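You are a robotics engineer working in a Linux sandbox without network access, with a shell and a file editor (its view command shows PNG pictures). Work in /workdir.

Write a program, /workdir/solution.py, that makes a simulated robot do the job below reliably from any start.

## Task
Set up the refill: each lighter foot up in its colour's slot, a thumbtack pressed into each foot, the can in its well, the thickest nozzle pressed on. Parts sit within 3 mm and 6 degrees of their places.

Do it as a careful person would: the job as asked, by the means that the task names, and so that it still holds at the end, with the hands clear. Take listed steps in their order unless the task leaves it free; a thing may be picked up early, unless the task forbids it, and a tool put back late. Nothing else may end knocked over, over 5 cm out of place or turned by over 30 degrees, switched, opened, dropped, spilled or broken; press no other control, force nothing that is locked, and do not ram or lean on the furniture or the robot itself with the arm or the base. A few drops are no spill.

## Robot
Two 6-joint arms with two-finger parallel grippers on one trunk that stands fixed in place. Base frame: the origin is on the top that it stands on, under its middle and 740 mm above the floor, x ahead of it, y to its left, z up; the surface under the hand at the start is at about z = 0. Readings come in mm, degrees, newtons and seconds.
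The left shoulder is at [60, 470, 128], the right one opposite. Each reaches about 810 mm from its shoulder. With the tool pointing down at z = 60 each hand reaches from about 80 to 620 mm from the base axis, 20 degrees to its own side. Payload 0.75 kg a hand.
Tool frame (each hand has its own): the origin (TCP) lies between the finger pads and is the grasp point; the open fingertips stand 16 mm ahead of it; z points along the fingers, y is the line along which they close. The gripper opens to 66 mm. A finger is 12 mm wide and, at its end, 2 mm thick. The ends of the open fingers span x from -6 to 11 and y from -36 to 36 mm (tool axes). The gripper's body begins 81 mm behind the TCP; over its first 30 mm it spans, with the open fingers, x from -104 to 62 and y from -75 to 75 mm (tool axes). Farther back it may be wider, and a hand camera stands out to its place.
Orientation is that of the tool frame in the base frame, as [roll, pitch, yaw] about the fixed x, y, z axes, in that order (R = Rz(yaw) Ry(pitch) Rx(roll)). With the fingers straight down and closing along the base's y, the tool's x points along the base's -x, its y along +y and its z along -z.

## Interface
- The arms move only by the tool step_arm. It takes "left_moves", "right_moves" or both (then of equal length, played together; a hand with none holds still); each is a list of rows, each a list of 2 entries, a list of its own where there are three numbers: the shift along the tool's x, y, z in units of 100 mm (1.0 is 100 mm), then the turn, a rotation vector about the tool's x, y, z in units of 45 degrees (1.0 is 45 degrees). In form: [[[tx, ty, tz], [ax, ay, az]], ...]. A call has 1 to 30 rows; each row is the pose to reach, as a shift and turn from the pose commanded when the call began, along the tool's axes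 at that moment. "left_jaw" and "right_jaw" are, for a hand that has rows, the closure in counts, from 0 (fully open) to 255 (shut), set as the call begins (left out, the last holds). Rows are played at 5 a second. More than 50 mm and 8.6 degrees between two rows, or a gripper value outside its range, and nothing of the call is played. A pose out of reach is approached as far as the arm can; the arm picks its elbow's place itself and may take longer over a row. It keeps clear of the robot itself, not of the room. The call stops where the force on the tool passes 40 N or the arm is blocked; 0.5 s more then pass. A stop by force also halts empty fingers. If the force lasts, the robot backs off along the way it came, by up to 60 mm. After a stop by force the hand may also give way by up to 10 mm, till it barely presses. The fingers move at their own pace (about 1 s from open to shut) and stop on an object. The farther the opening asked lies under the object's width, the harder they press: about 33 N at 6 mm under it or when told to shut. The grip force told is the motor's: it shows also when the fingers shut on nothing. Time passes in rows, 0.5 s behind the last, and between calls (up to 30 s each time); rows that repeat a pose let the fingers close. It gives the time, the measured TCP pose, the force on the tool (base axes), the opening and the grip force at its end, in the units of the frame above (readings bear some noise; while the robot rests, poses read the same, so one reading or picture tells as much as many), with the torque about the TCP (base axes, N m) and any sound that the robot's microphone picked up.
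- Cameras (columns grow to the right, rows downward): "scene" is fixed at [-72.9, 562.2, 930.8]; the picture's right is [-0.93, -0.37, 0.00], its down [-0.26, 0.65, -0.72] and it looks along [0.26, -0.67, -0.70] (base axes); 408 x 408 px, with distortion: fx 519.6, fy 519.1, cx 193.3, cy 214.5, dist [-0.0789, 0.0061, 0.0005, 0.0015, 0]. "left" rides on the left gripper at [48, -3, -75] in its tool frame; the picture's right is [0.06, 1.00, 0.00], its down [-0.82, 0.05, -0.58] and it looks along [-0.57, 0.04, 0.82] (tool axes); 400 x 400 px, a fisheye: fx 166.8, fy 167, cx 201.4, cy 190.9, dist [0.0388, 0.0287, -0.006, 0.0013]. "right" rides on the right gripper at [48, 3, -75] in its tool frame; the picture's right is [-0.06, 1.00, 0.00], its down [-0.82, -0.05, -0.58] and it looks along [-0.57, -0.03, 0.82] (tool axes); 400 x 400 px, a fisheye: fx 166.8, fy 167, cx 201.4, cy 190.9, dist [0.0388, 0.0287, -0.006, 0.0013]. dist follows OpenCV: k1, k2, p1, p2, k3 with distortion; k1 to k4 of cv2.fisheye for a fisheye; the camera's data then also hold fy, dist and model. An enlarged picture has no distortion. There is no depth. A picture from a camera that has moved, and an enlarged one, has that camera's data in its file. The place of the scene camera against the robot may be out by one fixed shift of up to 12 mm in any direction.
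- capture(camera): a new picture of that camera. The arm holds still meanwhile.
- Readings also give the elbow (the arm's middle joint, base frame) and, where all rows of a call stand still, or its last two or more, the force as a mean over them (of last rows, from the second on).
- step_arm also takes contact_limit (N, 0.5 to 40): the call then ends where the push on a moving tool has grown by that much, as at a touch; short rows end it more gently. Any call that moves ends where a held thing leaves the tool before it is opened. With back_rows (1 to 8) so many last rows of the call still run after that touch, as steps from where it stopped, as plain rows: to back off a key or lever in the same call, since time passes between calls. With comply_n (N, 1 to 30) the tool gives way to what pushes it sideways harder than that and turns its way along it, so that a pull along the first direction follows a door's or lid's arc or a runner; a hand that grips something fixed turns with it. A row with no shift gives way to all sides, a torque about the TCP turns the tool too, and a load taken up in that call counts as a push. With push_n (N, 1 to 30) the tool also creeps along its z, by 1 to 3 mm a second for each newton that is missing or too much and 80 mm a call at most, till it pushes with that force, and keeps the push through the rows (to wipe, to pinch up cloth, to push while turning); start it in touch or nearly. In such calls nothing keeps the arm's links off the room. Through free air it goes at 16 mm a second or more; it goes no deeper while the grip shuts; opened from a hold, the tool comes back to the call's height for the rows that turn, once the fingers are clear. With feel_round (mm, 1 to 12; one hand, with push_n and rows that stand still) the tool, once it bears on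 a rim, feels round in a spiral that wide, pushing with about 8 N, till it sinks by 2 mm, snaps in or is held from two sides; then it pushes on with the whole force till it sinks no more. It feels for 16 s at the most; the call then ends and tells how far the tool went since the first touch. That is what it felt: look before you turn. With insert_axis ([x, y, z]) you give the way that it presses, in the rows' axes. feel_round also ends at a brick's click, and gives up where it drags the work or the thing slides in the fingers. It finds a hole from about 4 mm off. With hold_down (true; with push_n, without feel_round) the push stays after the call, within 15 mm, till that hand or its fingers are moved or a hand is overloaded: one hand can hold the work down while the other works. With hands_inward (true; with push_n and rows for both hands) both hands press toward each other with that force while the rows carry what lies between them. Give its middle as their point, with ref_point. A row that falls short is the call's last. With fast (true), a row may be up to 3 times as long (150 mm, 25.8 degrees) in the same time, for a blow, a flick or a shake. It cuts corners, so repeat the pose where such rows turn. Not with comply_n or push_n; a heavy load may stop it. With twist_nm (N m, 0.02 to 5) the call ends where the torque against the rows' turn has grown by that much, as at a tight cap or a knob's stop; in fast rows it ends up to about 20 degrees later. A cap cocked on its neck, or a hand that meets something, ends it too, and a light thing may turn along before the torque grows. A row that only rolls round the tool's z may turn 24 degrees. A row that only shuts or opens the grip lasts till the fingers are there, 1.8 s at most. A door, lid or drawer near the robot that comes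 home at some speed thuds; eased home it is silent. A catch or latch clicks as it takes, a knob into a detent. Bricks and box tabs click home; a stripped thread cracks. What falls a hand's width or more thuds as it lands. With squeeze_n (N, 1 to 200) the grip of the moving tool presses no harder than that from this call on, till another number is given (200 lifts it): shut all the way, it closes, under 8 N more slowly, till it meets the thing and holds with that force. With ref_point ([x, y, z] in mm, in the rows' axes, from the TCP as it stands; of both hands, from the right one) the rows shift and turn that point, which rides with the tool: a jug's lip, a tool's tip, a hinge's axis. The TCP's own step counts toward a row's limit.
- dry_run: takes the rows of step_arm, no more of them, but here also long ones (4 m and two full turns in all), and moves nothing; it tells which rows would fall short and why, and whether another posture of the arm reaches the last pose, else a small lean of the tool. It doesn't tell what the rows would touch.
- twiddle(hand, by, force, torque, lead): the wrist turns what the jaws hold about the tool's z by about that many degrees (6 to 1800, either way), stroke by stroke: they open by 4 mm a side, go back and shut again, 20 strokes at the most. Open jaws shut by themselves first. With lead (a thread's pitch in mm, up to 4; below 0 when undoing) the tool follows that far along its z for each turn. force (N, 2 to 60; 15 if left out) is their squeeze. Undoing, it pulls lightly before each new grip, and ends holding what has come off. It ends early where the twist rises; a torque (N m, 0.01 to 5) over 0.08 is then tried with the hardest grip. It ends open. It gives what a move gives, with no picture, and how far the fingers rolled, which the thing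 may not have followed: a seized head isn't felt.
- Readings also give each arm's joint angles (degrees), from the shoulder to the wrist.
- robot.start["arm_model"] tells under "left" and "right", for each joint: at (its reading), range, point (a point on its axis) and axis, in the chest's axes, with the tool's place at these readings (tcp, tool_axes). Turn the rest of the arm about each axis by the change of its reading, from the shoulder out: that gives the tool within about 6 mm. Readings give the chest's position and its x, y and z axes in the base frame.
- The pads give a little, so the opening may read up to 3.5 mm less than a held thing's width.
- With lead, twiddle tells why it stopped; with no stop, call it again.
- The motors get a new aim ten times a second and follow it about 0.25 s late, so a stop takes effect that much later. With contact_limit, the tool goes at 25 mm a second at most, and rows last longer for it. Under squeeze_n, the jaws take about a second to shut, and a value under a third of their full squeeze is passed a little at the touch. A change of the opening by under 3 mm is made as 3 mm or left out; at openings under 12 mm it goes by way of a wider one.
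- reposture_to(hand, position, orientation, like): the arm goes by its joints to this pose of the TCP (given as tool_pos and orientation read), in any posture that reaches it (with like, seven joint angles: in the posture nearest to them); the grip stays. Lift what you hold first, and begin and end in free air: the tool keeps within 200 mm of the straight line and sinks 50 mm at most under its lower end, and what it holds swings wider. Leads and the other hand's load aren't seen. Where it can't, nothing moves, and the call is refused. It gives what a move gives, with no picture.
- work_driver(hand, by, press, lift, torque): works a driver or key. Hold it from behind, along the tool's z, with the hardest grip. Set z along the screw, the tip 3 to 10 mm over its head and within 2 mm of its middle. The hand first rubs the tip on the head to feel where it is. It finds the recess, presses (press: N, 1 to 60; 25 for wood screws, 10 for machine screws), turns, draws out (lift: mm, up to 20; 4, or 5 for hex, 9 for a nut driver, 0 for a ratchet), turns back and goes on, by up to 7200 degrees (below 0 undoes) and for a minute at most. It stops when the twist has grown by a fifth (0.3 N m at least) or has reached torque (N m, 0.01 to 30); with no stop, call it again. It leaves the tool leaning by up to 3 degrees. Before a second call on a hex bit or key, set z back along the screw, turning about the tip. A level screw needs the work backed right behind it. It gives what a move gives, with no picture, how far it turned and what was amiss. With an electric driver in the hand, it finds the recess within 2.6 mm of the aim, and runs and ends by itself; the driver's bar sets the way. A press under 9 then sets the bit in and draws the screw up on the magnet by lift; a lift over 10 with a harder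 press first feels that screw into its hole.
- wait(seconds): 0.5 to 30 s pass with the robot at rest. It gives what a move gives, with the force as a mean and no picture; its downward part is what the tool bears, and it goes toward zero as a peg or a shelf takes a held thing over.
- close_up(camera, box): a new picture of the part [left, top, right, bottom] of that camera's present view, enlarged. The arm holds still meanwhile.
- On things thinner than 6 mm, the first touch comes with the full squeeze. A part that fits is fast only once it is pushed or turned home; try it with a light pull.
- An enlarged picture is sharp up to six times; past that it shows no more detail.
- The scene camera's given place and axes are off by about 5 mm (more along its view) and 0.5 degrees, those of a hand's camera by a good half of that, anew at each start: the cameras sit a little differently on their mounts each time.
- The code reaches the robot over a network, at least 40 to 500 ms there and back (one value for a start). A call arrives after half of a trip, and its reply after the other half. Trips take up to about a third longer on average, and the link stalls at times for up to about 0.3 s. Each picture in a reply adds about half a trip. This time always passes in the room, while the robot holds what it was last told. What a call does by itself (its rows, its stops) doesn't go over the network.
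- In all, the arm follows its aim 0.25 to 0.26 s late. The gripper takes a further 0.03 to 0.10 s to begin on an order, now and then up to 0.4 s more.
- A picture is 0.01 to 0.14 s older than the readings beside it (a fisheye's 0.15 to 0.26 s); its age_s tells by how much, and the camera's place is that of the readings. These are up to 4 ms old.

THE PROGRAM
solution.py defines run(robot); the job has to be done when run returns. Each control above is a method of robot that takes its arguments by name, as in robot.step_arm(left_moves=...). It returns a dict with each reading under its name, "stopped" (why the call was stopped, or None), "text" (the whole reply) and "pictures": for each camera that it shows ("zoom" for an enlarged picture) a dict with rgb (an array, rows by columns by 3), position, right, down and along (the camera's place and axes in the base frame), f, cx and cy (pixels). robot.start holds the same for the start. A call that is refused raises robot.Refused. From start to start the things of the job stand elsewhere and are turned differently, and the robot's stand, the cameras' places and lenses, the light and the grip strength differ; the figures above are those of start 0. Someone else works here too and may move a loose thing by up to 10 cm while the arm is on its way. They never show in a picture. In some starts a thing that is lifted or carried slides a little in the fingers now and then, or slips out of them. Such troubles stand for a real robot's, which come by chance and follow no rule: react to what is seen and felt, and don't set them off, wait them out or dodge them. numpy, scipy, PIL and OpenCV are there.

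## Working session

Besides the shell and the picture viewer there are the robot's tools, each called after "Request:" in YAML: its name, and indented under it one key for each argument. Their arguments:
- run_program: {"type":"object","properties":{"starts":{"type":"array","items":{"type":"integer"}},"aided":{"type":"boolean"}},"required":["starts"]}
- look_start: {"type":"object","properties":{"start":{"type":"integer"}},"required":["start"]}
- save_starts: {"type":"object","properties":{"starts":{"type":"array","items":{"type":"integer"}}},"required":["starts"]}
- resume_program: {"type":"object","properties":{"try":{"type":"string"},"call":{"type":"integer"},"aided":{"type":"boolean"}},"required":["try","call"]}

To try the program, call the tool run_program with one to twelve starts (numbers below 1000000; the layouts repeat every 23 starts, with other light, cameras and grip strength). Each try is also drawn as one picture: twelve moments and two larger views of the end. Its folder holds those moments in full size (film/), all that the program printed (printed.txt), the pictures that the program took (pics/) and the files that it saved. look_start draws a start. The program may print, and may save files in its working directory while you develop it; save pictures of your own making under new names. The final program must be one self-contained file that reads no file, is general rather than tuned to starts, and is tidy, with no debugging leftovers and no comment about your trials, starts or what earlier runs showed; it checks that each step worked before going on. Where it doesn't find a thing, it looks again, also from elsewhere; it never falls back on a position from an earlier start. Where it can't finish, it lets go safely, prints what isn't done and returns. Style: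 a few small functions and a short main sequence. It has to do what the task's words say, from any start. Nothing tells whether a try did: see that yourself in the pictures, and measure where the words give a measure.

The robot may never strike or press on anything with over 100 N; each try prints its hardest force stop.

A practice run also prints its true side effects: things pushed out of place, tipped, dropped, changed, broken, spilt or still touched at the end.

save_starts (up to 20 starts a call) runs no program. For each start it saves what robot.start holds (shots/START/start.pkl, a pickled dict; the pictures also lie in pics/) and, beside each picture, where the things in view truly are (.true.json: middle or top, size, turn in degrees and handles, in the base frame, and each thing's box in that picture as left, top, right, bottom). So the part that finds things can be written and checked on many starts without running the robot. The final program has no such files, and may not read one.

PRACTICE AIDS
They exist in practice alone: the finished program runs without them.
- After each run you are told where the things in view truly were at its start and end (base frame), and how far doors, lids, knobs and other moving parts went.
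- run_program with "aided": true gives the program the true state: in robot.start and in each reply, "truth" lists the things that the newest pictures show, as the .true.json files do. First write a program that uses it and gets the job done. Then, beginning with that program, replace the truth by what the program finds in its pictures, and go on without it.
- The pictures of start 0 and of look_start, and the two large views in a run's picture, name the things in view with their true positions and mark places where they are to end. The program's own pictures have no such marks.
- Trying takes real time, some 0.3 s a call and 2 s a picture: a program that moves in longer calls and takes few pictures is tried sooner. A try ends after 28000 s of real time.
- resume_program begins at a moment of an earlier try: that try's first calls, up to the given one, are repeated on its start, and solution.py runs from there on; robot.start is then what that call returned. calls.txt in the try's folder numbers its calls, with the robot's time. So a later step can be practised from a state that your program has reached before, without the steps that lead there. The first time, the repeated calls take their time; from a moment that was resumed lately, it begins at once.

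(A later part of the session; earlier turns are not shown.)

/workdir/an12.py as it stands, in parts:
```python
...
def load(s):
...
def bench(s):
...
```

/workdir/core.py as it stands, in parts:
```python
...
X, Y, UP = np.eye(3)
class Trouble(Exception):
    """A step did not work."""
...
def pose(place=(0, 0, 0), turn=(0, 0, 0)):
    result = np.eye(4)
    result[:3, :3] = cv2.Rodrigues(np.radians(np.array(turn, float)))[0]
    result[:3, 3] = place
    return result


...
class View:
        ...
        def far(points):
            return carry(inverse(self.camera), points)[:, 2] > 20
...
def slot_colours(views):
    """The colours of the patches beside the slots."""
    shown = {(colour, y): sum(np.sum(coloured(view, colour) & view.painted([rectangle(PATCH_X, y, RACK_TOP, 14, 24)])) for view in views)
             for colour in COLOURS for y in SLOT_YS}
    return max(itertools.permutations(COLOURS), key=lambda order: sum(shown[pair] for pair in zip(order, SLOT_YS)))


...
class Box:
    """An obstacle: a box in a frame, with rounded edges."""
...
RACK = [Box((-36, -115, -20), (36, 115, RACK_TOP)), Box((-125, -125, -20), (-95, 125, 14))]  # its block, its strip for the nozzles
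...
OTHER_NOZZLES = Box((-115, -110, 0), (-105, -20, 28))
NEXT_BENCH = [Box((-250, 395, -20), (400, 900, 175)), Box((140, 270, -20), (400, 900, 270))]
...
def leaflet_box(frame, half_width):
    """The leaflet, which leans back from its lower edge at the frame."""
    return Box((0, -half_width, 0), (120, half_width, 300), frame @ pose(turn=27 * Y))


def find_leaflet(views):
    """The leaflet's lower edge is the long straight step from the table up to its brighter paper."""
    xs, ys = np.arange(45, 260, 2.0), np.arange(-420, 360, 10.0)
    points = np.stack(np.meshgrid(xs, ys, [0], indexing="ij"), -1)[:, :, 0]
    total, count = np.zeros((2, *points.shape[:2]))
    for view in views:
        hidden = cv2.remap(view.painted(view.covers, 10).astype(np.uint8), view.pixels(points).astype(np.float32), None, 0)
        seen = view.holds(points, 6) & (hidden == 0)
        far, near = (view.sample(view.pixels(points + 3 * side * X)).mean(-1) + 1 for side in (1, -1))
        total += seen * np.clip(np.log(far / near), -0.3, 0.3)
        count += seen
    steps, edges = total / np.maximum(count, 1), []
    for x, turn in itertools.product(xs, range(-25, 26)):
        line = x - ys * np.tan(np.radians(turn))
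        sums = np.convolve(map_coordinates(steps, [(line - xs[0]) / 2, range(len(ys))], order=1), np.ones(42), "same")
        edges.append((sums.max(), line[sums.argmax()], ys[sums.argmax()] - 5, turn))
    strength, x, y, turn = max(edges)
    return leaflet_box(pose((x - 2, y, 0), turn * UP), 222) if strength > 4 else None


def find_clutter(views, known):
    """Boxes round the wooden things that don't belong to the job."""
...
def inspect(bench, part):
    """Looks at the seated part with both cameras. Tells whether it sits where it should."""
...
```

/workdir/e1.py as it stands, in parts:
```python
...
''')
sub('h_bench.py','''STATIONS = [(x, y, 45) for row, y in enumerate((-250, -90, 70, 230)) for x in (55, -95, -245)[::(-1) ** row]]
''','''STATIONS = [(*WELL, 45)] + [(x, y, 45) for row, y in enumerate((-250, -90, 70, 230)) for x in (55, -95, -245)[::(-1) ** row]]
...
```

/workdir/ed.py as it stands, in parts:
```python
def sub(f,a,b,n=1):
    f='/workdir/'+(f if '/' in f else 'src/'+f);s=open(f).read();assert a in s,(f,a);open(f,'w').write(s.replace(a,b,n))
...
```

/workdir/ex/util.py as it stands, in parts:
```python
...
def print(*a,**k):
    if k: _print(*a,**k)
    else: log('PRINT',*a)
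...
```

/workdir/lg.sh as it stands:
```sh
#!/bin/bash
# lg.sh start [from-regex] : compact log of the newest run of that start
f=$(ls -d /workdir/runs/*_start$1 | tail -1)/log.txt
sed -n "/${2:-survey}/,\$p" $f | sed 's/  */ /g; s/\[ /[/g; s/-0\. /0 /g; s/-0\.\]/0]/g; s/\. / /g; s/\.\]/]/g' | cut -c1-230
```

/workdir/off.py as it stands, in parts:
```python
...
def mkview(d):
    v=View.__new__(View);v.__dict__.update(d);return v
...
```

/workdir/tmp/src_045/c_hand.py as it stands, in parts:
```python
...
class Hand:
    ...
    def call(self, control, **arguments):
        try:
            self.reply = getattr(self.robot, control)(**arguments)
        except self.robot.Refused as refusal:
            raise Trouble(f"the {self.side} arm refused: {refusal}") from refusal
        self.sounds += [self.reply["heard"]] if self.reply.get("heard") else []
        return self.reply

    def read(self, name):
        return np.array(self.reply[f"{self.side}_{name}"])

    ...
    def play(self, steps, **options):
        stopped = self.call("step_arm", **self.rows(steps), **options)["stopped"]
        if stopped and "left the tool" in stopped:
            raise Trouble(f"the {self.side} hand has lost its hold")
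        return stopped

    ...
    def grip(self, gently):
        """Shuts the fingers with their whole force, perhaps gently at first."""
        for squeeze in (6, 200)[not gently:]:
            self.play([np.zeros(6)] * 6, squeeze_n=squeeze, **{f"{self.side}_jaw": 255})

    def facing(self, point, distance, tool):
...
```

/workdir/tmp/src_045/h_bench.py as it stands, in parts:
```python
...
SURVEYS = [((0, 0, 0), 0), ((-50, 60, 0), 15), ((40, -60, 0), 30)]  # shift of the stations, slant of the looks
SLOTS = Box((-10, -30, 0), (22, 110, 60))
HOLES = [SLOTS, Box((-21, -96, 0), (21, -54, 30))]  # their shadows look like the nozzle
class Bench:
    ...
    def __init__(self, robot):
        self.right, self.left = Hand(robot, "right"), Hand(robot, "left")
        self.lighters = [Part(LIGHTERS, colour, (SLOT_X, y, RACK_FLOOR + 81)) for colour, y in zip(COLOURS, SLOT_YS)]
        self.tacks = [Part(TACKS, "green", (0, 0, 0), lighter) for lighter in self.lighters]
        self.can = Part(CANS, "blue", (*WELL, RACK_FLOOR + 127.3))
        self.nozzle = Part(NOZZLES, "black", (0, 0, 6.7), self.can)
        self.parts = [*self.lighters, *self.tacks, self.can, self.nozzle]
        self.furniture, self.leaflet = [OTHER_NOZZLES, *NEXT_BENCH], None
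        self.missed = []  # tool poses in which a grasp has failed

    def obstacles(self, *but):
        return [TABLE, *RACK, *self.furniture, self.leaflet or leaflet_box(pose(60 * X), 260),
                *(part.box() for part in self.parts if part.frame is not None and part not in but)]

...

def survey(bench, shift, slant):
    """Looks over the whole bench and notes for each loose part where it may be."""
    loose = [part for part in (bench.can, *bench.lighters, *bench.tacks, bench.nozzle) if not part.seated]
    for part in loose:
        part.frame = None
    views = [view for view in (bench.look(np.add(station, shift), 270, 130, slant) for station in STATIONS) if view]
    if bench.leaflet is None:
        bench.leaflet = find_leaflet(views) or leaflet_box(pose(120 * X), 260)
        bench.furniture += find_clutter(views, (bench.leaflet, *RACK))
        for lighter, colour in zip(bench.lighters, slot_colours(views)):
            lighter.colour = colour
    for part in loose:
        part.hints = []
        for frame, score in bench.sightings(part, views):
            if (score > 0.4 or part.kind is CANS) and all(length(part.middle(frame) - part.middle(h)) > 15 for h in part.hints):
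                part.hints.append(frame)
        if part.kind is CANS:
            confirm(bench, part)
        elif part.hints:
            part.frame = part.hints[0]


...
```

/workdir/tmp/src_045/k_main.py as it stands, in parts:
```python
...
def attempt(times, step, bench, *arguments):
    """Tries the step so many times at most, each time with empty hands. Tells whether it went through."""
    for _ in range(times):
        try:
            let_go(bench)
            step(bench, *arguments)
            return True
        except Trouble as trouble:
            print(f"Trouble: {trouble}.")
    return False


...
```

```bash
cd /workdir && for s in 22 48 49 51; do echo "== $s"; ./lg.sh $s | grep -B9 -A1 "!! .*in the hand" | cut -c1-200; done; for s in 21 47; do echo "== $s"; ./lg.sh $s | grep -B6 -A9 "!! .*as it was" | cut -c1-200; done
```

```text
== 22
1100 #591 clear_away tack purple lighter
1100 #591 easiest_grasp tack purple lighter
1100 #592 = <left open24> 2.28 
1100 #592 pick tack purple lighter <left open24>
1125 #599 refit@47 thumbta [40.7 242.1 4.4] down158 0.93 moved [-0.1 0.6 0 ] dz0.0
1125 #599 spot@48 ['[40.7 242.1 4.4] down158 0.93']
1160 #609 close_in 7 [-0.1 0.4 0.7] [0.2 0 0.2]
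1166 #615 push 2.9:2(-0.4,-0.4) 2.5:2(-0.0,-0.9) 1.1:3(0.1,-0.9) 0.2:2 -1.1:6 -1.2:11 lat [0 -1.2] F [2.6 -2 10.9] w 23.2
1170 #618 grip 0.0/23N/4
1170 #618 !! the green thumbtack on the purple lighter isn't in the hand
1170 #618 PRINT Trouble: the green thumbtack on the purple lighter isn't in the hand.
== 48
1445 #746 = [-138.6 161.4 4.5] down45 
1460 #756 push 7.1:3(1.7,-0.8) 3.8:2(-0.1,-0.6) 3.1:2(-0.3,-0.6) 2.4:2 0.4:3 0.3:7 lat [-0.4 -0.2] F [0.7 0.6 6.9] w 7.8
1473 #764 spot@62 ['[-138.9 160.9 4.4] down44 0.92']
1473 #765 pick tack yellow lighter <right open24>
1498 #773 refit@63 thumbta [-137.5 161.6 4.4] down43 0.93 moved [1.4 0.7 0 ] dz0.0
1498 #773 spot@64 ['[-137.5 161.6 4.4] down43 0.93']
1514 #778 close_in 2 [0.5 -0.2 0.6] [0.1 -0.3 0.3]
1518 #781 push 3.2:3(-0.5,0.4) 1.9:3(-0.4,0.5) 2.0:6(-0.4,0.7) lat [-0.4 0.7] F [-1.7 -1.3 6.3] w 24.5
1520 #782 grip 0.0/22N/7
1520 #782 !! the green thumbtack on the yellow lighter isn't in the hand
1520 #782 PRINT Trouble: the green thumbtack on the yellow lighter isn't in the hand.
== 49
 395 #190 clear_away tack purple lighter
 409 #194 easiest_grasp tack purple lighter
 409 #198 = <right open37> 2.43 
 409 #198 pick tack purple lighter <right open37>
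 421 #202 refit@6 thumbta [-55.4 136.7 4.4] down58 0.95 moved [-0.6 0.3 0 ] dz0.0
 421 #202 spot@7 ['[-55.4 136.7 4.4] down58 0.95']
 434 #207 close_in 2 [-0.4 -0.3 -1.9] [0.4 0.3 0.4]
 441 #212 push 5.6:3(0.7,0.7) 4.0:2(0.4,0.2) 2.4:3(0.5,0.5) 0.4:3 0.1:6 lat [0.2 -0.2] F [0.4 -0.8 5.7] w 36.8
 443 #213 grip 0.0/23N/6
 443 #213 !! the green thumbtack on the purple lighter isn't in the hand
 443 #213 PRINT Trouble: the green thumbtack on the purple lighter isn't in the hand.
== 51
 710 #404 refit@23 lighter [-66.6 -289.7 6.9] down45 0.97 moved [3 -3 0] dz0.0
 710 #404 spot@24 ['[-66.5 -289.7 6.9] down45 0.97']
 726 #414 close_in 7 [-4.4 0.6 -16.7] [0.9 0.9 -1.3]
 765 #454 push 21.5:4(4.3,-0.4) 21.5:3(4.2,-0.5) 21.4:3(4.0,-0.4) 21.3:2 21.3:2 21.2:2 . 20.6:0 20.5:0 20.5:1 20.5:1 20.5:-0 20.5:1 lat [2.8 -0.3] F [-0.1 0 1.3] w 39.5
 785 #461 close_in 7 [-2.6 -0.7 -9.1] [0.4 0.5 -0.8]
 826 #501 push 14.0:4(2.5,0.8) 13.9:3(2.4,0.9) 13.8:4(2.3,0.9) 13.7:3 13.7:3 13.5:3 . 12.7:2 12.7:0 12.7:1 12.6:0 12.6:1 12.6:1 lat [1.4 1.3] F [-0.7 0 1.3] w 39.5
 854 #508 close_in 7 [-0.2 -0.1 -3.2] [0.1 0.1 -0.6]
 895 #548 push 8.1:2(0.2,0.2) 8.1:3(0.1,0.1) 8.0:2(0.1,0.2) 8.0:1 7.9:2 7.9:1 . 6.5:0 6.5:-0 6.5:0 6.5:-0 6.5:-0 6.5:-1 lat [-0.6 0.8] F [0.4 0.2 -1 ] w 39.5
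 897 #549 grip 0.0/24N/0
 897 #549 !! the yellow lighter isn't in the hand
 897 #549 PRINT Trouble: the yellow lighter isn't in the hand.
== 21
1220 #724 clear_away tack yellow lighter
1225 #726 easiest_grasp tack yellow lighter
1225 #733 = <right open34> 2.73 
1225 #733 pick tack yellow lighter <right open34>
1238 #738 refit@62 thumbta [-145.6 -79.7 4.4] down148 0.00 moved [0 0 0] dz0.0
1238 #738 spot@63 []
1238 #738 !! the green thumbtack on the yellow lighter isn't as it was
1238 #738 PRINT Trouble: the green thumbtack on the yellow lighter isn't as it was.
1240 #740 install tack yellow lighter
1240 #740 make_way blue can
1245 #744 spot@64 []
1245 #744 survey 0 0 0 0
1348 #805 spot@65 ['[-196.2 41.3 127.3] tilt[0 0] yaw-0 0.92']
1352 #809 refit@66 can [-195.8 40.9 127.3] tilt[0 0] yaw-0 0.96 moved [0.5 -0.4 0 ] dz0.0
1352 #809 = None 
 green thumbtack on the yellow lighter: [69.2 -115.2 4.4] down-89 | [-133.1 -1 4.4] down110
== 47
 962 #532 clear_away tack purple lighter
 968 #534 easiest_grasp tack purple lighter
 968 #539 = <right open29> 3.12 
 968 #539 pick tack purple lighter <right open29>
 977 #543 refit@42 thumbta [-143.9 119.1 4.4] down180 0.00 moved [0 0 0] dz0.0
 977 #543 spot@43 []
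 977 #543 !! the green thumbtack on the purple lighter isn't as it was
 977 #543 PRINT Trouble: the green thumbtack on the purple lighter isn't as it was.
 979 #545 install tack purple lighter
 979 #545 make_way blue can
 984 #549 spot@44 []
 984 #549 survey 0 0 0 0
1077 #607 spot@45 ['[-260.8 -39.3 127.3] tilt[0 0] yaw0 0.94']
1082 #611 refit@46 can [-261.4 -39.2 127.3] tilt[0 0] yaw-0 0.98 moved [-0.6 0.1 0 ] dz0.0
1082 #611 = None 
 green thumbtack on the purple lighter: [-219.1 99.1 4.4] down177 | [83.8 -176.7 4.4] down14 | [-88.5 157.1 4.4] down-36
```

```bash
cd /workdir && cat runs/04[45]*/log.txt | grep " grip " | sed 's/.*grip //' | awk '{split($NF,a,"/"); print a[1], a[2]}' | sort | uniq -c | sort -k2 -n | awk '{printf "%s:%s x%s  ", $2,$3,$1} END{print ""}'; grep -h "\*\*.*force on the tool" runs/04*/log.txt runs/03[5-9]*/log.txt -A1 | grep -B1 " grip " | sed 's/  */ /g; s/stopped in row//; s/the force on the tool passed its limit//; s/(the readings are from after the stop)//' | cut -c1-150
```

```text
0.0:22N x1  0.0:24N x1  0.0:23N x2  0.0:25N x2  0.0:26N x3  3.7:31N x1  3.8:23N x1  3.8:26N x1  3.8:31N x2  3.8:33N x3  3.9:30N x1  3.9:32N x2  3.9:29N x3  3.9:33N x3  4.0:26N x1  4.0:29N x1  4.0:31N x2  4.0:34N x2  4.0:32N x3  4.0:33N x4  4.1:30N x1  4.1:31N x1  4.1:32N x1  4.1:24N x2  4.1:33N x3  4.2:12N x1  4.2:26N x3  4.3:10N x1  4.5:8N x1  4.6:11N x1  4.8:4N x1  4.8:5N x1  5.8:29N x1  5.8:31N x1  5.9:26N x1  5.9:30N x1  5.9:33N x2  5.9:32N x5  5.9:31N x11  6.0:29N x1  6.0:34N x1  6.0:26N x3  6.0:30N x3  6.0:24N x5  6.0:33N x13  6.1:29N x1  6.1:34N x1  6.1:24N x3  6.1:32N x5  6.1:26N x6  6.1:31N x7  6.1:33N x16  6.2:31N x1  6.2:30N x2  6.2:29N x3  6.2:32N x3  6.4:29N x1  6.4:30N x1  6.4:32N x2  6.4:33N x2  6.5:31N x1  6.5:32N x1  6.5:29N x2  6.5:33N x2  6.6:26N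 x1  6.8:8N x1  6.9:6N x1  7.0:33N x1  7.0:6N x1  7.2:25N x1  7.2:33N x1  7.4:33N x1  7.5:26N x1  7.5:29N x1  7.5:31N x1  7.5:33N x6  7.6:28N x1  7.6:32N x1  7.6:29N x3  7.6:30N x3  7.6:33N x12  7.7:25N x1  7.7:32N x1  7.7:33N x2  7.7:26N x4  7.7:24N x5  7.8:27N x1  7.8:29N x2  7.8:34N x2  7.8:30N x5  7.8:26N x8  7.8:31N x12  7.8:32N x13  7.8:33N x14  7.9:28N x1  7.9:29N x1  7.9:24N x2  8.0:30N x1  8.0:31N x2  8.0:24N x3  8.0:33N x3  8.4:0N x1  11.8:32N x1  11.9:33N x1  12.0:32N x1  13.2:33N x1  13.6:34N x1  13.6:32N x2  13.6:31N x8  13.6:33N x12  13.7:31N x1  13.7:29N x2  13.7:30N x2  13.7:32N x9  13.7:33N x9  13.8:31N x1  13.8:30N x2  13.8:33N x2  13.8:24N x3  13.8:29N x5  13.8:26N x9  13.9:31N x1  13.9:32N x1  13.9:24N x3  16.3:32N x1  19.2:33N x1  20.6:31N x1  20.8:33N x1  20.9:32N x1  21.0:26N x2  23.5:24N x1  23.5:29N x1  23.5:30N x1  23.5:34N x1  23.5:31N x2  23.5:32N x2  23.5:33N x7  23.6:29N x1  23.6:32N x1  23.6:31N x2  23.6:33N x4  23.7:24N x2  23.7:33N x2  23.7:32N x3  23.7:26N x4  23.8:29N x1  23.8:31N x1  23.8:30N x2  23.8:32N x2  23.8:34N x2  23.8:33N x8  23.9:29N x3  23.9:30N x3  23.9:32N x6  23.9:31N x8  23.9:33N x11  24.0:27N x1  24.0:29N x2  24.0:33N x3  24.0:24N x6  24.0:26N x8  24.1:34N x1  24.1:33N x2  37.6:30N x1  37.6:31N x1  37.6:32N x1  37.6:29N x2  37.6:33N x10  37.7:29N x1  37.7:34N x1  37.7:30N x3  37.7:32N x3  37.7:31N x4  37.7:33N x7  37.8:23N x1  37.8:24N x1  37.8:30N x1  37.8:33N x4  37.8:31N x6  37.8:26N x7  37.8:32N x8  37.9:29N x1  37.9:26N x2  37.9:24N x3  38.0:28N x1  38.1:25N x1  
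1870 #961 ** right  1 (right hand):  at 40 N ; None [-172.4 131. 15.1] [0.2 0.6 0.2]
1870 #961 grip 5.9/31N/0
--
2392 #1219 ** right  1 (right hand):  at 40 N ; None [-171.2 132.7 15.2] [0.6 1.1 0.4]
2392 #1219 grip 8.4/0N/0
--
2674 #1358 ** right  1 (right hand):  at 40 N ; None [-172. 134.9 15.3] [ 0.1 -1.4 2. ]
2674 #1358 grip 5.9/31N/2
--
2189 #1193 ** right  1 (right hand):  at 41 N ; None [ -26.6 -252.1 19.2] [-1.7 0.6 1.9]
2191 #1194 grip 22.9/1N/2 4.2/32N/5
--
1419 #784 ** right  1 (right hand):  at 40 N ; None [ -30.1 -270.4 17.5] [-5.7 -1.6 8.5]
1420 #785 grip 25.1/2N/8 7.6/33N/2
--
1115 #560 ** right  1 (right hand):  at 40 N ; None [-200.5 -118.3 17. ] [ 0.3 1.3 -0.2]
1115 #560 grip 32.2/0N/-0
```

```bash
cd /workdir && for s in 22 48 49; do echo "== $s"; ./lg.sh $s | grep -A14 "!! .*in the hand" | grep "spot\|refit\|thumbtack on" | cut -c1-200; done; grep -h -B4 " grip .* [0-9.]*/\([0-9]\|1[0-5]\)N/[-0-9]*$" runs/04[45]*/log.txt | sed 's/  */ /g' | grep "grip\|settle\|pick" | cut -c1-120
```

```text
== 22
1170 #618 !! the green thumbtack on the purple lighter isn't in the hand
1170 #618 PRINT Trouble: the green thumbtack on the purple lighter isn't in the hand.
1184 #628 spot@49 []
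1295 #689 spot@50 ['[-259.8 -19.6 127.3] tilt[0 0] yaw0 0.96']
1300 #693 refit@51 can [-260.7 -19 127.3] tilt[0 0] yaw-0 0.99 moved [-0.9 0.5 0 ] dz0.0
 green thumbtack on the purple lighter: [-5.4 201.9 4.4] down-180 | [2.9 -274 4.4] down37 | [39.3 -161.7 4.4] down82
 green thumbtack on the yellow lighter: [2.9 -274 4.4] down37 | [39.3 -161.7 4.4] down82
 green thumbtack on the red lighter: [39.3 -161.7 4.4] down82
1324 #701 spot@52 ['[-5.8 200.7 4.4] down178 0.93']
== 48
1520 #782 !! the green thumbtack on the yellow lighter isn't in the hand
1520 #782 PRINT Trouble: the green thumbtack on the yellow lighter isn't in the hand.
1536 #793 spot@65 []
1695 #864 spot@66 ['[-258.8 -80.5 127.3] tilt[0 0] yaw-0 0.98']
1701 #868 refit@67 can [-259.4 -80 127.3] tilt[0 0] yaw-0 0.98 moved [-0.6 0.5 0 ] dz0.0
 green thumbtack on the yellow lighter: [-202.3 131.7 4.4] down-0 | [112.2 -124.4 4.4] down100
 green thumbtack on the red lighter: [112.2 -124.4 4.4] down100
1711 #872 spot@68 ['[-202.2 131.6 4.4] down-4 0.93']
== 49
 443 #213 !! the green thumbtack on the purple lighter isn't in the hand
 443 #213 PRINT Trouble: the green thumbtack on the purple lighter isn't in the hand.
 460 #223 spot@8 ['[-75.2 123.3 4.4] down80 0.85']
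 489 #235 refit@9 thumbta [-74.5 123.3 4.4] down79 0.86 moved [0.6 0 0 ] dz0.0
 489 #235 spot@10 ['[-74.5 123.3 4.4] down79 0.86']
2810 #1425 settle black nozzle
2853 #1440 grip 4.8/5N/4 4.8/5N/4
2118 #1150 pick black nozzle <right open23>
2146 #1163 grip 4.8/4N/1 4.8/4N/3
2098 #1238 settle black nozzle
2139 #1253 grip 4.3/10N/4 4.3/10N/4
2439 #1354 settle black nozzle
2481 #1369 grip 4.2/12N/4 4.2/12N/5
2304 #1299 settle black nozzle
2351 #1315 grip 4.6/10N/4 4.6/11N/3
2810 #1450 settle black nozzle
2848 #1464 grip 4.5/8N/5 4.5/8N/5
2448 #1284 settle black nozzle
2481 #1297 grip 7.0/6N/2 7.0/6N/2
2541 #1306 pick black nozzle <right open23>
2587 #1322 grip 6.8/8N/5 6.8/8N/5
2730 #1315 pick black nozzle <right open23>
2756 #1327 grip 6.9/5N/2 6.9/6N/3
```

```bash
cd /workdir && cat runs/04[45]*/log.txt | sed 's/  */ /g' | grep " grip [^ ]* [^ ]*$" | sed 's/.*grip //' | awk '{split($1,a,"/");split($2,b,"/"); printf "%s/%s>%s/%s  ", a[1],a[2],b[1],b[2]} END{print ""}'; for s in 20 21 22 43 44 45 46 47 48 49 50 51 6 29 55 65 59 62 27 57 58 60 61 63; do ./lg.sh $s | grep -A3 " grip [0-9.]*/[0-9]*N/[-0-9]* [0-9.]*/\([0-9]\|1[0-5]\)N" | cut -c1-170 | sed "s/^/$s: /"; done
```

```text
4.6/7N>3.9/33N  4.8/6N>4.2/26N  4.8/6N>4.2/26N  4.4/8N>4.0/32N  4.4/8N>3.9/30N  4.5/7N>3.8/23N  4.8/5N>4.8/5N  4.4/8N>4.1/33N  4.6/8N>4.1/24N  4.6/8N>4.1/24N  4.8/4N>4.8/4N  4.8/7N>4.1/33N  4.3/10N>4.3/10N  4.4/8N>4.0/33N  4.2/12N>4.2/12N  4.4/8N>4.0/33N  4.6/10N>4.6/11N  4.6/6N>4.2/26N  4.5/8N>4.5/8N  4.5/6N>3.8/26N  4.6/7N>3.9/29N  4.6/8N>4.1/31N  4.6/8N>4.1/32N  4.6/8N>3.9/33N  7.0/6N>7.0/6N  4.6/9N>3.8/33N  4.3/7N>3.7/31N  4.4/8N>4.0/33N  4.6/7N>4.0/34N  6.8/8N>6.8/8N  4.7/8N>4.0/32N  4.6/8N>4.0/29N  6.9/5N>6.9/6N  4.5/7N>3.9/29N  4.5/8N>3.9/32N  4.6/8N>3.8/31N  4.6/8N>3.8/31N  
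20: 2848 #1464 grip 4.5/8N/5 4.5/8N/5
20: 2861 #1475 ** right snap [4.6 -73.4 160.8] [0.1 0.5 25.1]
20: 2861 #1475 push 1.1:5(0.8,0.1) 1.0:8(1.3,0.4) -0.6:11(0.5,0.6) -0.7:13 -0.7:14 -0.6:17 -0.7:18 -0.7:20 -1.1:20 -1.4:22 -2.4:25 lat [0.9 0.6] F [0.1 0.5 25.1] w 4.2
20: 2872 #1483 inspect black nozzle
45: 2481 #1297 grip 7.0/6N/2 7.0/6N/2
45: 2492 #1300 close_in 2 [0 -0.4 1 ] [-0.1 -0.3 -0.1]
45: 2497 #1302 grip 4.6/9N/5 3.8/33N/6
45: 2504 #1309 ** right snap [5.8 -74.2 164 ] [2.6 2 16.3]
48: 2587 #1322 grip 6.8/8N/5 6.8/8N/5
48: 2590 #1323 = None [-149 5 23] head-0 lean0 roll0 w3.7
48: 2590 #1323 insert black nozzle
48: 2615 #1335 refit@118 can [0.2 -74.7 132.3] tilt[0 0] yaw-0 0.94 moved [0 -0.3 -1.2] dz-1.8
49: 2756 #1327 grip 6.9/5N/2 6.9/6N/3
49: 2758 #1328 = None [-98 -160 23] head-0 lean0 roll0 w6.9
49: 2758 #1328 insert black nozzle
49: 2785 #1340 refit@123 can [0.4 -74.6 134 ] tilt[0 0] yaw-0 0.98 moved [-0.2 -0.3 0.1] dz0.3
65: 2351 #1315 grip 4.6/10N/4 4.6/11N/3
65: 2359 #1323 ** right snap [4.3 -74.7 160.9] [2.9 2.9 17 ]
65: 2359 #1323 push 0.5:7(0.6,0.6) 0.4:11(1.0,1.3) -0.6:10(0.9,0.8) -0.6:14 -0.6:14 -0.7:17 -0.7:17 -1.7:17 lat [0.4 0.3] F [2.9 2.9 17 ] w 4.2
65: 2367 #1330 inspect black nozzle
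62: 2481 #1369 grip 4.2/12N/4 4.2/12N/5
62: 2490 #1378 ** right snap [5.2 -74.5 161.5] [2.3 1 21.1]
62: 2490 #1378 push 1.4:8(0.7,0.6) 1.1:10(0.8,0.8) -0.0:12(1.0,0.7) 0.0:14 -0.1:15 -0.1:16 -0.1:18 -0.1:19 -1.1:21 lat [0.3 0 ] F [2.3 1 21.1] w 3.8
62: 2498 #1385 inspect black nozzle
58: 2853 #1440 grip 4.8/5N/4 4.8/5N/4
58: 2864 #1449 ** right snap [6.2 -74.8 160.1] [1.9 1.7 18.5]
58: 2864 #1449 push -0.0:6(0.8,-0.2) -0.8:6(0.6,-0.0) -1.4:8(0.5,-0.1) -1.3:11 -1.6:14 -1.5:15 -1.5:16 -1.5:17 -2.5:18 lat [0.3 -0.1] F [1.9 1.7 18.5] w 4.8
58: 2871 #1455 inspect black nozzle
60: 2146 #1163 grip 4.8/4N/1 4.8/4N/3
60: 2147 #1164 = None [-160 -61 23] head-0 lean0 roll0 w4.8
60: 2147 #1164 insert black nozzle
60: 2171 #1176 refit@109 can [-0.1 -75.8 132 ] tilt[0 0] yaw0 0.99 moved [0.1 -0.3 -1.4] dz-2.0
61: 2139 #1253 grip 4.3/10N/4 4.3/10N/4
61: 2151 #1265 ** right snap [5.1 -74.2 160.5] [2.8 0.2 25.4]
61: 2151 #1265 push -0.0:5(0.3,0.2) -0.1:9(0.8,0.6) -0.7:12(1.3,1.0) -0.8:13 -0.8:14 -0.8:17 -0.8:18 -1.1:18 -1.1:21 -1.2:23 -1.2:25 -2.2:25 lat [0.4 0.3] F [2.8 0.2 25.4] w 
61: 2161 #1274 inspect black nozzle
```

```bash
cd /workdir && cat > an27.py <<'E'
import sys,glob,inspect
from off import *
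import core
src=inspect.getsource(find_leaflet).replace("return leaflet_box(pose((x - 2, y, 0), turn * UP), 222) if strength > 4 else None","far=max(e for e in edges if abs(e[1]-x)>12 and abs(e[3]-turn)<3 or abs(e[3]-turn)>8);return np.array([strength,x,y,turn,far[0]])")
exec(src)
for f in sorted(glob.glob('runs/04[45]_*/views.pkl')):
    o=[]
    for V in pickle.load(open(f,'rb')):
        if V[-1]=='survey' if isinstance(V[-1],str) else False:
            vs=[mkview(dict(d)) for d in V[1]]
            for v in vs: v.covers=v.covers[:2]
            o.append(str(find_leaflet(vs).round(1)))
    print(f[5:17],*o[:3])
E
timeout 550 python an27.py
```

```text
Traceback (most recent call last):
  File "/workdir/an27.py", line 4, in <module>
    src=inspect.getsource(find_leaflet).replace("return leaflet_box(pose((x - 2, y, 0), turn * UP), 222) if strength > 4 else None","far=max(e for e in edges if abs(e[1]-x)>12 and abs(e[3]-turn)<3 or abs(e[3]-turn)>8);return np.array([strength,x,y,turn,far[0]])")
        ^^^^^^^^^^^^^^^^^
AttributeError: 'function' object has no attribute 'getsource'
```

```bash
cd /workdir && sed -i 's/^import sys,glob,inspect/import sys,glob,inspect as insp/; s/inspect.getsource/insp.getsource/' an27.py && timeout 550 python an27.py
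```

```text
044_start27/ [ 11.5 138.3 -35.   10.    8. ]
044_start29/ [ 12.5 145.  -75.    0.    2.6]
044_start55/ [ 11.7 139.7 -25.    2.    3.9]
044_start57/ [ 10.5 171.2   5.   -1.    2.5] [ 12.3 173.2   5.   -1.    2. ]
044_start58/ [ 12.  116.4 -45.    2.    4.5] [ 11.9 116.4 -45.    2.    4.5]
044_start59/ [ 11.6  78.2 -85.   -2.    6.3] [ 11.5  78.2 -85.   -2.    5.8] [ 12.2  80.2 -85.   -2.    6.1]
044_start6/v [ 12.5 145.  -75.    0.    2.9] [ 12.6 145.  -75.    0.    2.9]
044_start60/ [ 10.8  87.  -15.    0.    4.4]
044_start61/ [ 10.6 139.1   5.   11.    6.7]
044_start62/ [ 11.8 138.  -25.   -3.    3. ]
044_start63/ [  10.9  111.2 -145.     9.     7.1]
044_start65/ [  12.1  150.8 -115.     3.     5.9]
045_start20/ [  12.5  126.9 -115.     1.     4.5]
045_start21/ [ 11.7 170.   15.    3.    5. ] [ 12.6 170.   15.    3.    4.8]
045_start22/ [ 11.6 134.9   5.   12.    7.8] [ 11.5 134.9   5.   12.    7.7]
045_start43/ [  12.4  125.  -115.     0.     4.5]
045_start44/ [ 11.2 170.   15.    3.    5.7]
045_start45/ [ 11.6 137.   -5.   12.    8.2]
045_start46/ [ 10.2 101.    5.    0.    4.2] [ 10.3 101.    5.    0.    4.5] [ 10.6 101.    5.    0.    4.4]
045_start47/ [ 12.3 164.1 -65.    3.    4.2] [ 10.2 164.1 -65.    3.    3.7]
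045_start48/ [ 12.5 156.  -25.    3.    4.6] [ 12.5 156.  -25.    3.    5. ]
045_start49/ [ 11.7 151.9   5.   -5.    5.8]
045_start50/ [ 11.9 138.3 -35.   10.    8.3]
045_start51/ [  10.    86.9 -125.    -1.     5.5]
```

```bash
cd /workdir && python - <<'E'
from ed import *
sub('c_hand.py','''        for squeeze in (6, 200)[not gently:]:
            self.play([np.zeros(6)] * 6, squeeze_n=squeeze, **{f"{self.side}_jaw": 255})
''','''        for squeeze in (6, 200, 200, 200)[not gently:]:
            self.play([np.zeros(6)] * 6, squeeze_n=squeeze, **{f"{self.side}_jaw": 255})
            if squeeze == 200 and self.read("gripper_force") > 15:
                break
''')
sub('c_hand.py','''        try:
            self.reply = getattr(self.robot, control)(**arguments)
        except self.robot.Refused as refusal:
            raise Trouble(f"the {self.side} arm refused: {refusal}") from refusal
''','''        self.reply = getattr(self.robot, control)(**arguments)
''')
sub('k_main.py','''        except Trouble as trouble:''','''        except (Trouble, bench.right.robot.Refused, ValueError, cv2.error) as trouble:  # the last two: a fit broke down''')
sub('h_bench.py','''[OTHER_NOZZLES, *NEXT_BENCH], None''','''[OTHER_NOZZLES, *NEXT_BENCH], FAR_SIDE''')
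sub('h_bench.py','''self.leaflet or leaflet_box(pose(60 * X), 260),''','''self.leaflet,''')
sub('h_bench.py','''    if bench.leaflet is None:
        bench.leaflet = find_leaflet(views) or leaflet_box(pose(120 * X), 260)
        bench.furniture += find_clutter(views, (bench.leaflet, *RACK))
        for lighter, colour in zip(bench.lighters, slot_colours(views)):
            lighter.colour = colour
''','''    if bench.leaflet is FAR_SIDE:
        map_bench(bench, views)
''')
sub('h_bench.py','''def survey(bench, shift, slant):''','''def map_bench(bench, views):
    """Notes what stays where it is: the leaflet, other things in the way, the colours of the slots."""
    bench.leaflet = find_leaflet(views) or FAR_SIDE
    bench.furniture += find_clutter(views, (bench.leaflet, *RACK))
    for lighter, colour in zip(bench.lighters, slot_colours(views)):
        lighter.colour = colour


def survey(bench, shift, slant):''')
sub('h_bench.py','''SLOTS = Box(''','''FAR_SIDE = leaflet_box(pose(60 * X), 260)  # the hands keep out of this till the leaflet has been found
SLOTS = Box(''')
E
./build.sh ex/full.py; awk 'length>120{n++} END{print n}' core.py; awk 'length>120{print FILENAME":"FNR": "$0}' src/[a-y]_*.py | cut -c5-; python -m pyflakes core.py 2>&1 | head -3
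```

```text
36
b_view.py:83:             return np.concatenate([off(views[index].pixels(carry(placed(v, index), points))) for index, (points, off) in enumerate(matches)])
b_view.py:84:         fit = least_squares(lambda step: np.r_[softened(misses(values + step * spread), reach / 6), values / spread + step],
c_hand.py:140:             path.append(raised(moved(self.base @ self.chain(start + share * (end - start))[0], rest[:3], rest[3:]), floor))
c_hand.py:217:         picture = self.robot.close_up(camera=self.side, box=np.r_[middle - half, middle + half].tolist())["pictures"]["zoom"]
d_rack.py:50:         return [weight @ gap(np.eye(4), base(v) @ hand.correction(view.joints, faults) @ view.read @ hand.seat(faults) @ seen)
d_rack.py:61:     shown = {(colour, y): sum(np.sum(coloured(view, colour) & view.painted([rectangle(PATCH_X, y, RACK_TOP, 14, 24)])) for view in views)
e_shape.py:23: CAN_TOP = turned([(-12.6, 19.6), (-9.5, 19.6)], [(-9.5, 17.5), (-2.3, 12.5)], [(-2.3, 13.55), (0, 13.55)], [(0, 1.4), (12.1, 1.4)])
e_shape.py:29:     hulls = [piece[cv2.convexHull(view.pixels(carry(frame, piece)).astype(np.float32), returnPoints=False)[:, 0]] for piece in shape]
e_shape.py:37:     fields = {view: np.subtract(*(cv2.distanceTransform(side.astype(np.uint8), cv2.DIST_L2, 5).clip(0, 400) for side in (~mask, mask)))
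e_shape.py:49:     outside, inside = (view.sample(ends[:, 0] + side * normals_of(ends) * max(1.5, 0.7 / view.scale)).mean(-1) + 1 for side in (1, -1))
e_shape.py:76:         guess = fit_masks([front], masks, kind, frame @ pose(6.5 * UP, tip * Y) @ pose(-6.5 * UP), (1.5, 1, 1.5, 1.5, 1.5, 0))
e_shape.py:81:         streak = gaussian_filter1d(np.percentile(np.sqrt(((middle - left) * (middle - right)).sum(-1).clip(0)), 35, axis=1), 2)
e_shape.py:122:     strengths = [edge_strength(view, carry(frame, can_edges(view, frame)) + shifts[..., None, None, :]) - 0.02 * length(shifts)
f_room.py:19: RACK = [Box((-36, -115, -20), (36, 115, RACK_TOP)), Box((-125, -125, -20), (-95, 125, 14))]  # its block, its strip for the nozzles
g_find.py:22: LIGHTERS = Kind("lighter", LIGHTER, [], (-81, 0), (6.9, 12.4), (6.9, 0), (-80, -72), (), -16, (20, 27), 30, 0.9, 12, 190)
g_find.py:24: NOZZLES = Kind("nozzle", NOZZLE, [], (0, 13), (3.8, 3.8), (3.8, 11), (), (0, 15, 30, 42), 10.5, (2, 8), 6, 0.4, 0.2, 150)
g_find.py:25: CANS = Kind("can", CAN, CAN_TOP, (-127.3, 12.1), (19.6, 19.6), (19.6, 0), (-5, 10), (0, 20), -26, (34, 41), 30, 0.8, 12, 260)
g_find.py:53:         return frame[2, 3] + self.kind.ends[0] if standing(frame) else carry(frame, np.vstack(self.kind.shape))[:, 2].min()
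g_find.py:109:     return [fit_outline(view, mask, kind, view.pixels(outline)) for outline in blobs(view, mask, kind.half[0], 0.15 * area, 2.5 * area)]
g_find.py:123:         hidden = cv2.remap(view.painted(view.covers, 10).astype(np.uint8), view.pixels(points).astype(np.float32), None, 0)
g_find.py:141:         for outline in blobs(view, mask_of(view, "wood") & ~view.painted([box.corners for box in known], 6), 12, 2100, 20000):
h_bench.py:5: STATIONS = [(*WELL, 45)] + [(x, y, 45) for row, y in enumerate((-250, -90, 70, 230)) for x in (55, -95, -245)[::(-1) ** row]]
h_bench.py:91:             if (score > 0.4 or part.kind is CANS) and all(length(part.middle(frame) - part.middle(h)) > 15 for h in part.hints):
h_bench.py:118:     view = bench.look(part.middle(frame), kind.near + 20, 30 + np.ptp(kind.ends) / 2, 35 * (kind is CANS and standing(frame)))
i_grasp.py:28:         tools = [pinch(point, 4.5, heading, lean) for lean in part.kind.leans for heading in sorted(range(-180, 180, 20), key=abs)]
i_grasp.py:30:         tools = [pinch(point, point[2] - part.level(frame), bearing(-frame[:3, 2]), lean, 180) for lean in (40, 30, 20, 10, 0)]
i_grasp.py:46:         point = carry(frame, kind.grip * UP) if standing(frame) else part.middle() * askew + part.centre(frame) * (1 - askew)
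i_grasp.py:65:     """The room with which the hand can look at the part in this frame and come down on it; None if it is under the least."""
i_grasp.py:98:         if room(tool, gripper(2 * part.kind.half[1] + 15), bench.obstacles(part, part.base)) > spare and bench.right.reaches(tool):
i_grasp.py:106:     return next((grasp for grasp in handy_grasps(part, part.frame, bench.right) if workable(part, part.frame, grasp, obstacles)
i_grasp.py:142:         costs += 200 * (SPARE_SPOTS[:, 0] < -230) + 200 * (length(SPARE_SPOTS - carry(bench.right.base, SHOULDER)) < 240)
i_grasp.py:182:     """Lowers the open fingers round the lying part till they touch. It lies where the line of sight meets that level."""
i_grasp.py:224:     """Takes the part by its head from the well's floor. The fingers get that deep only by sliding down the rim as they shut."""
i_grasp.py:269:         near = other is not part and other.frame is not None and not other.seated and other.box().distance(part.middle()) < 100
j_seat.py:77:     """Lowers the held part into its place. Where it stops short, it is lifted and aimed anew, in time a little aside."""
k_main.py:76:     return next((part for part in bench.parts if not part.done and part.tries < 7 and (part.base is None or part.base.done)), None)
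python3.13: No module named pyflakes
```

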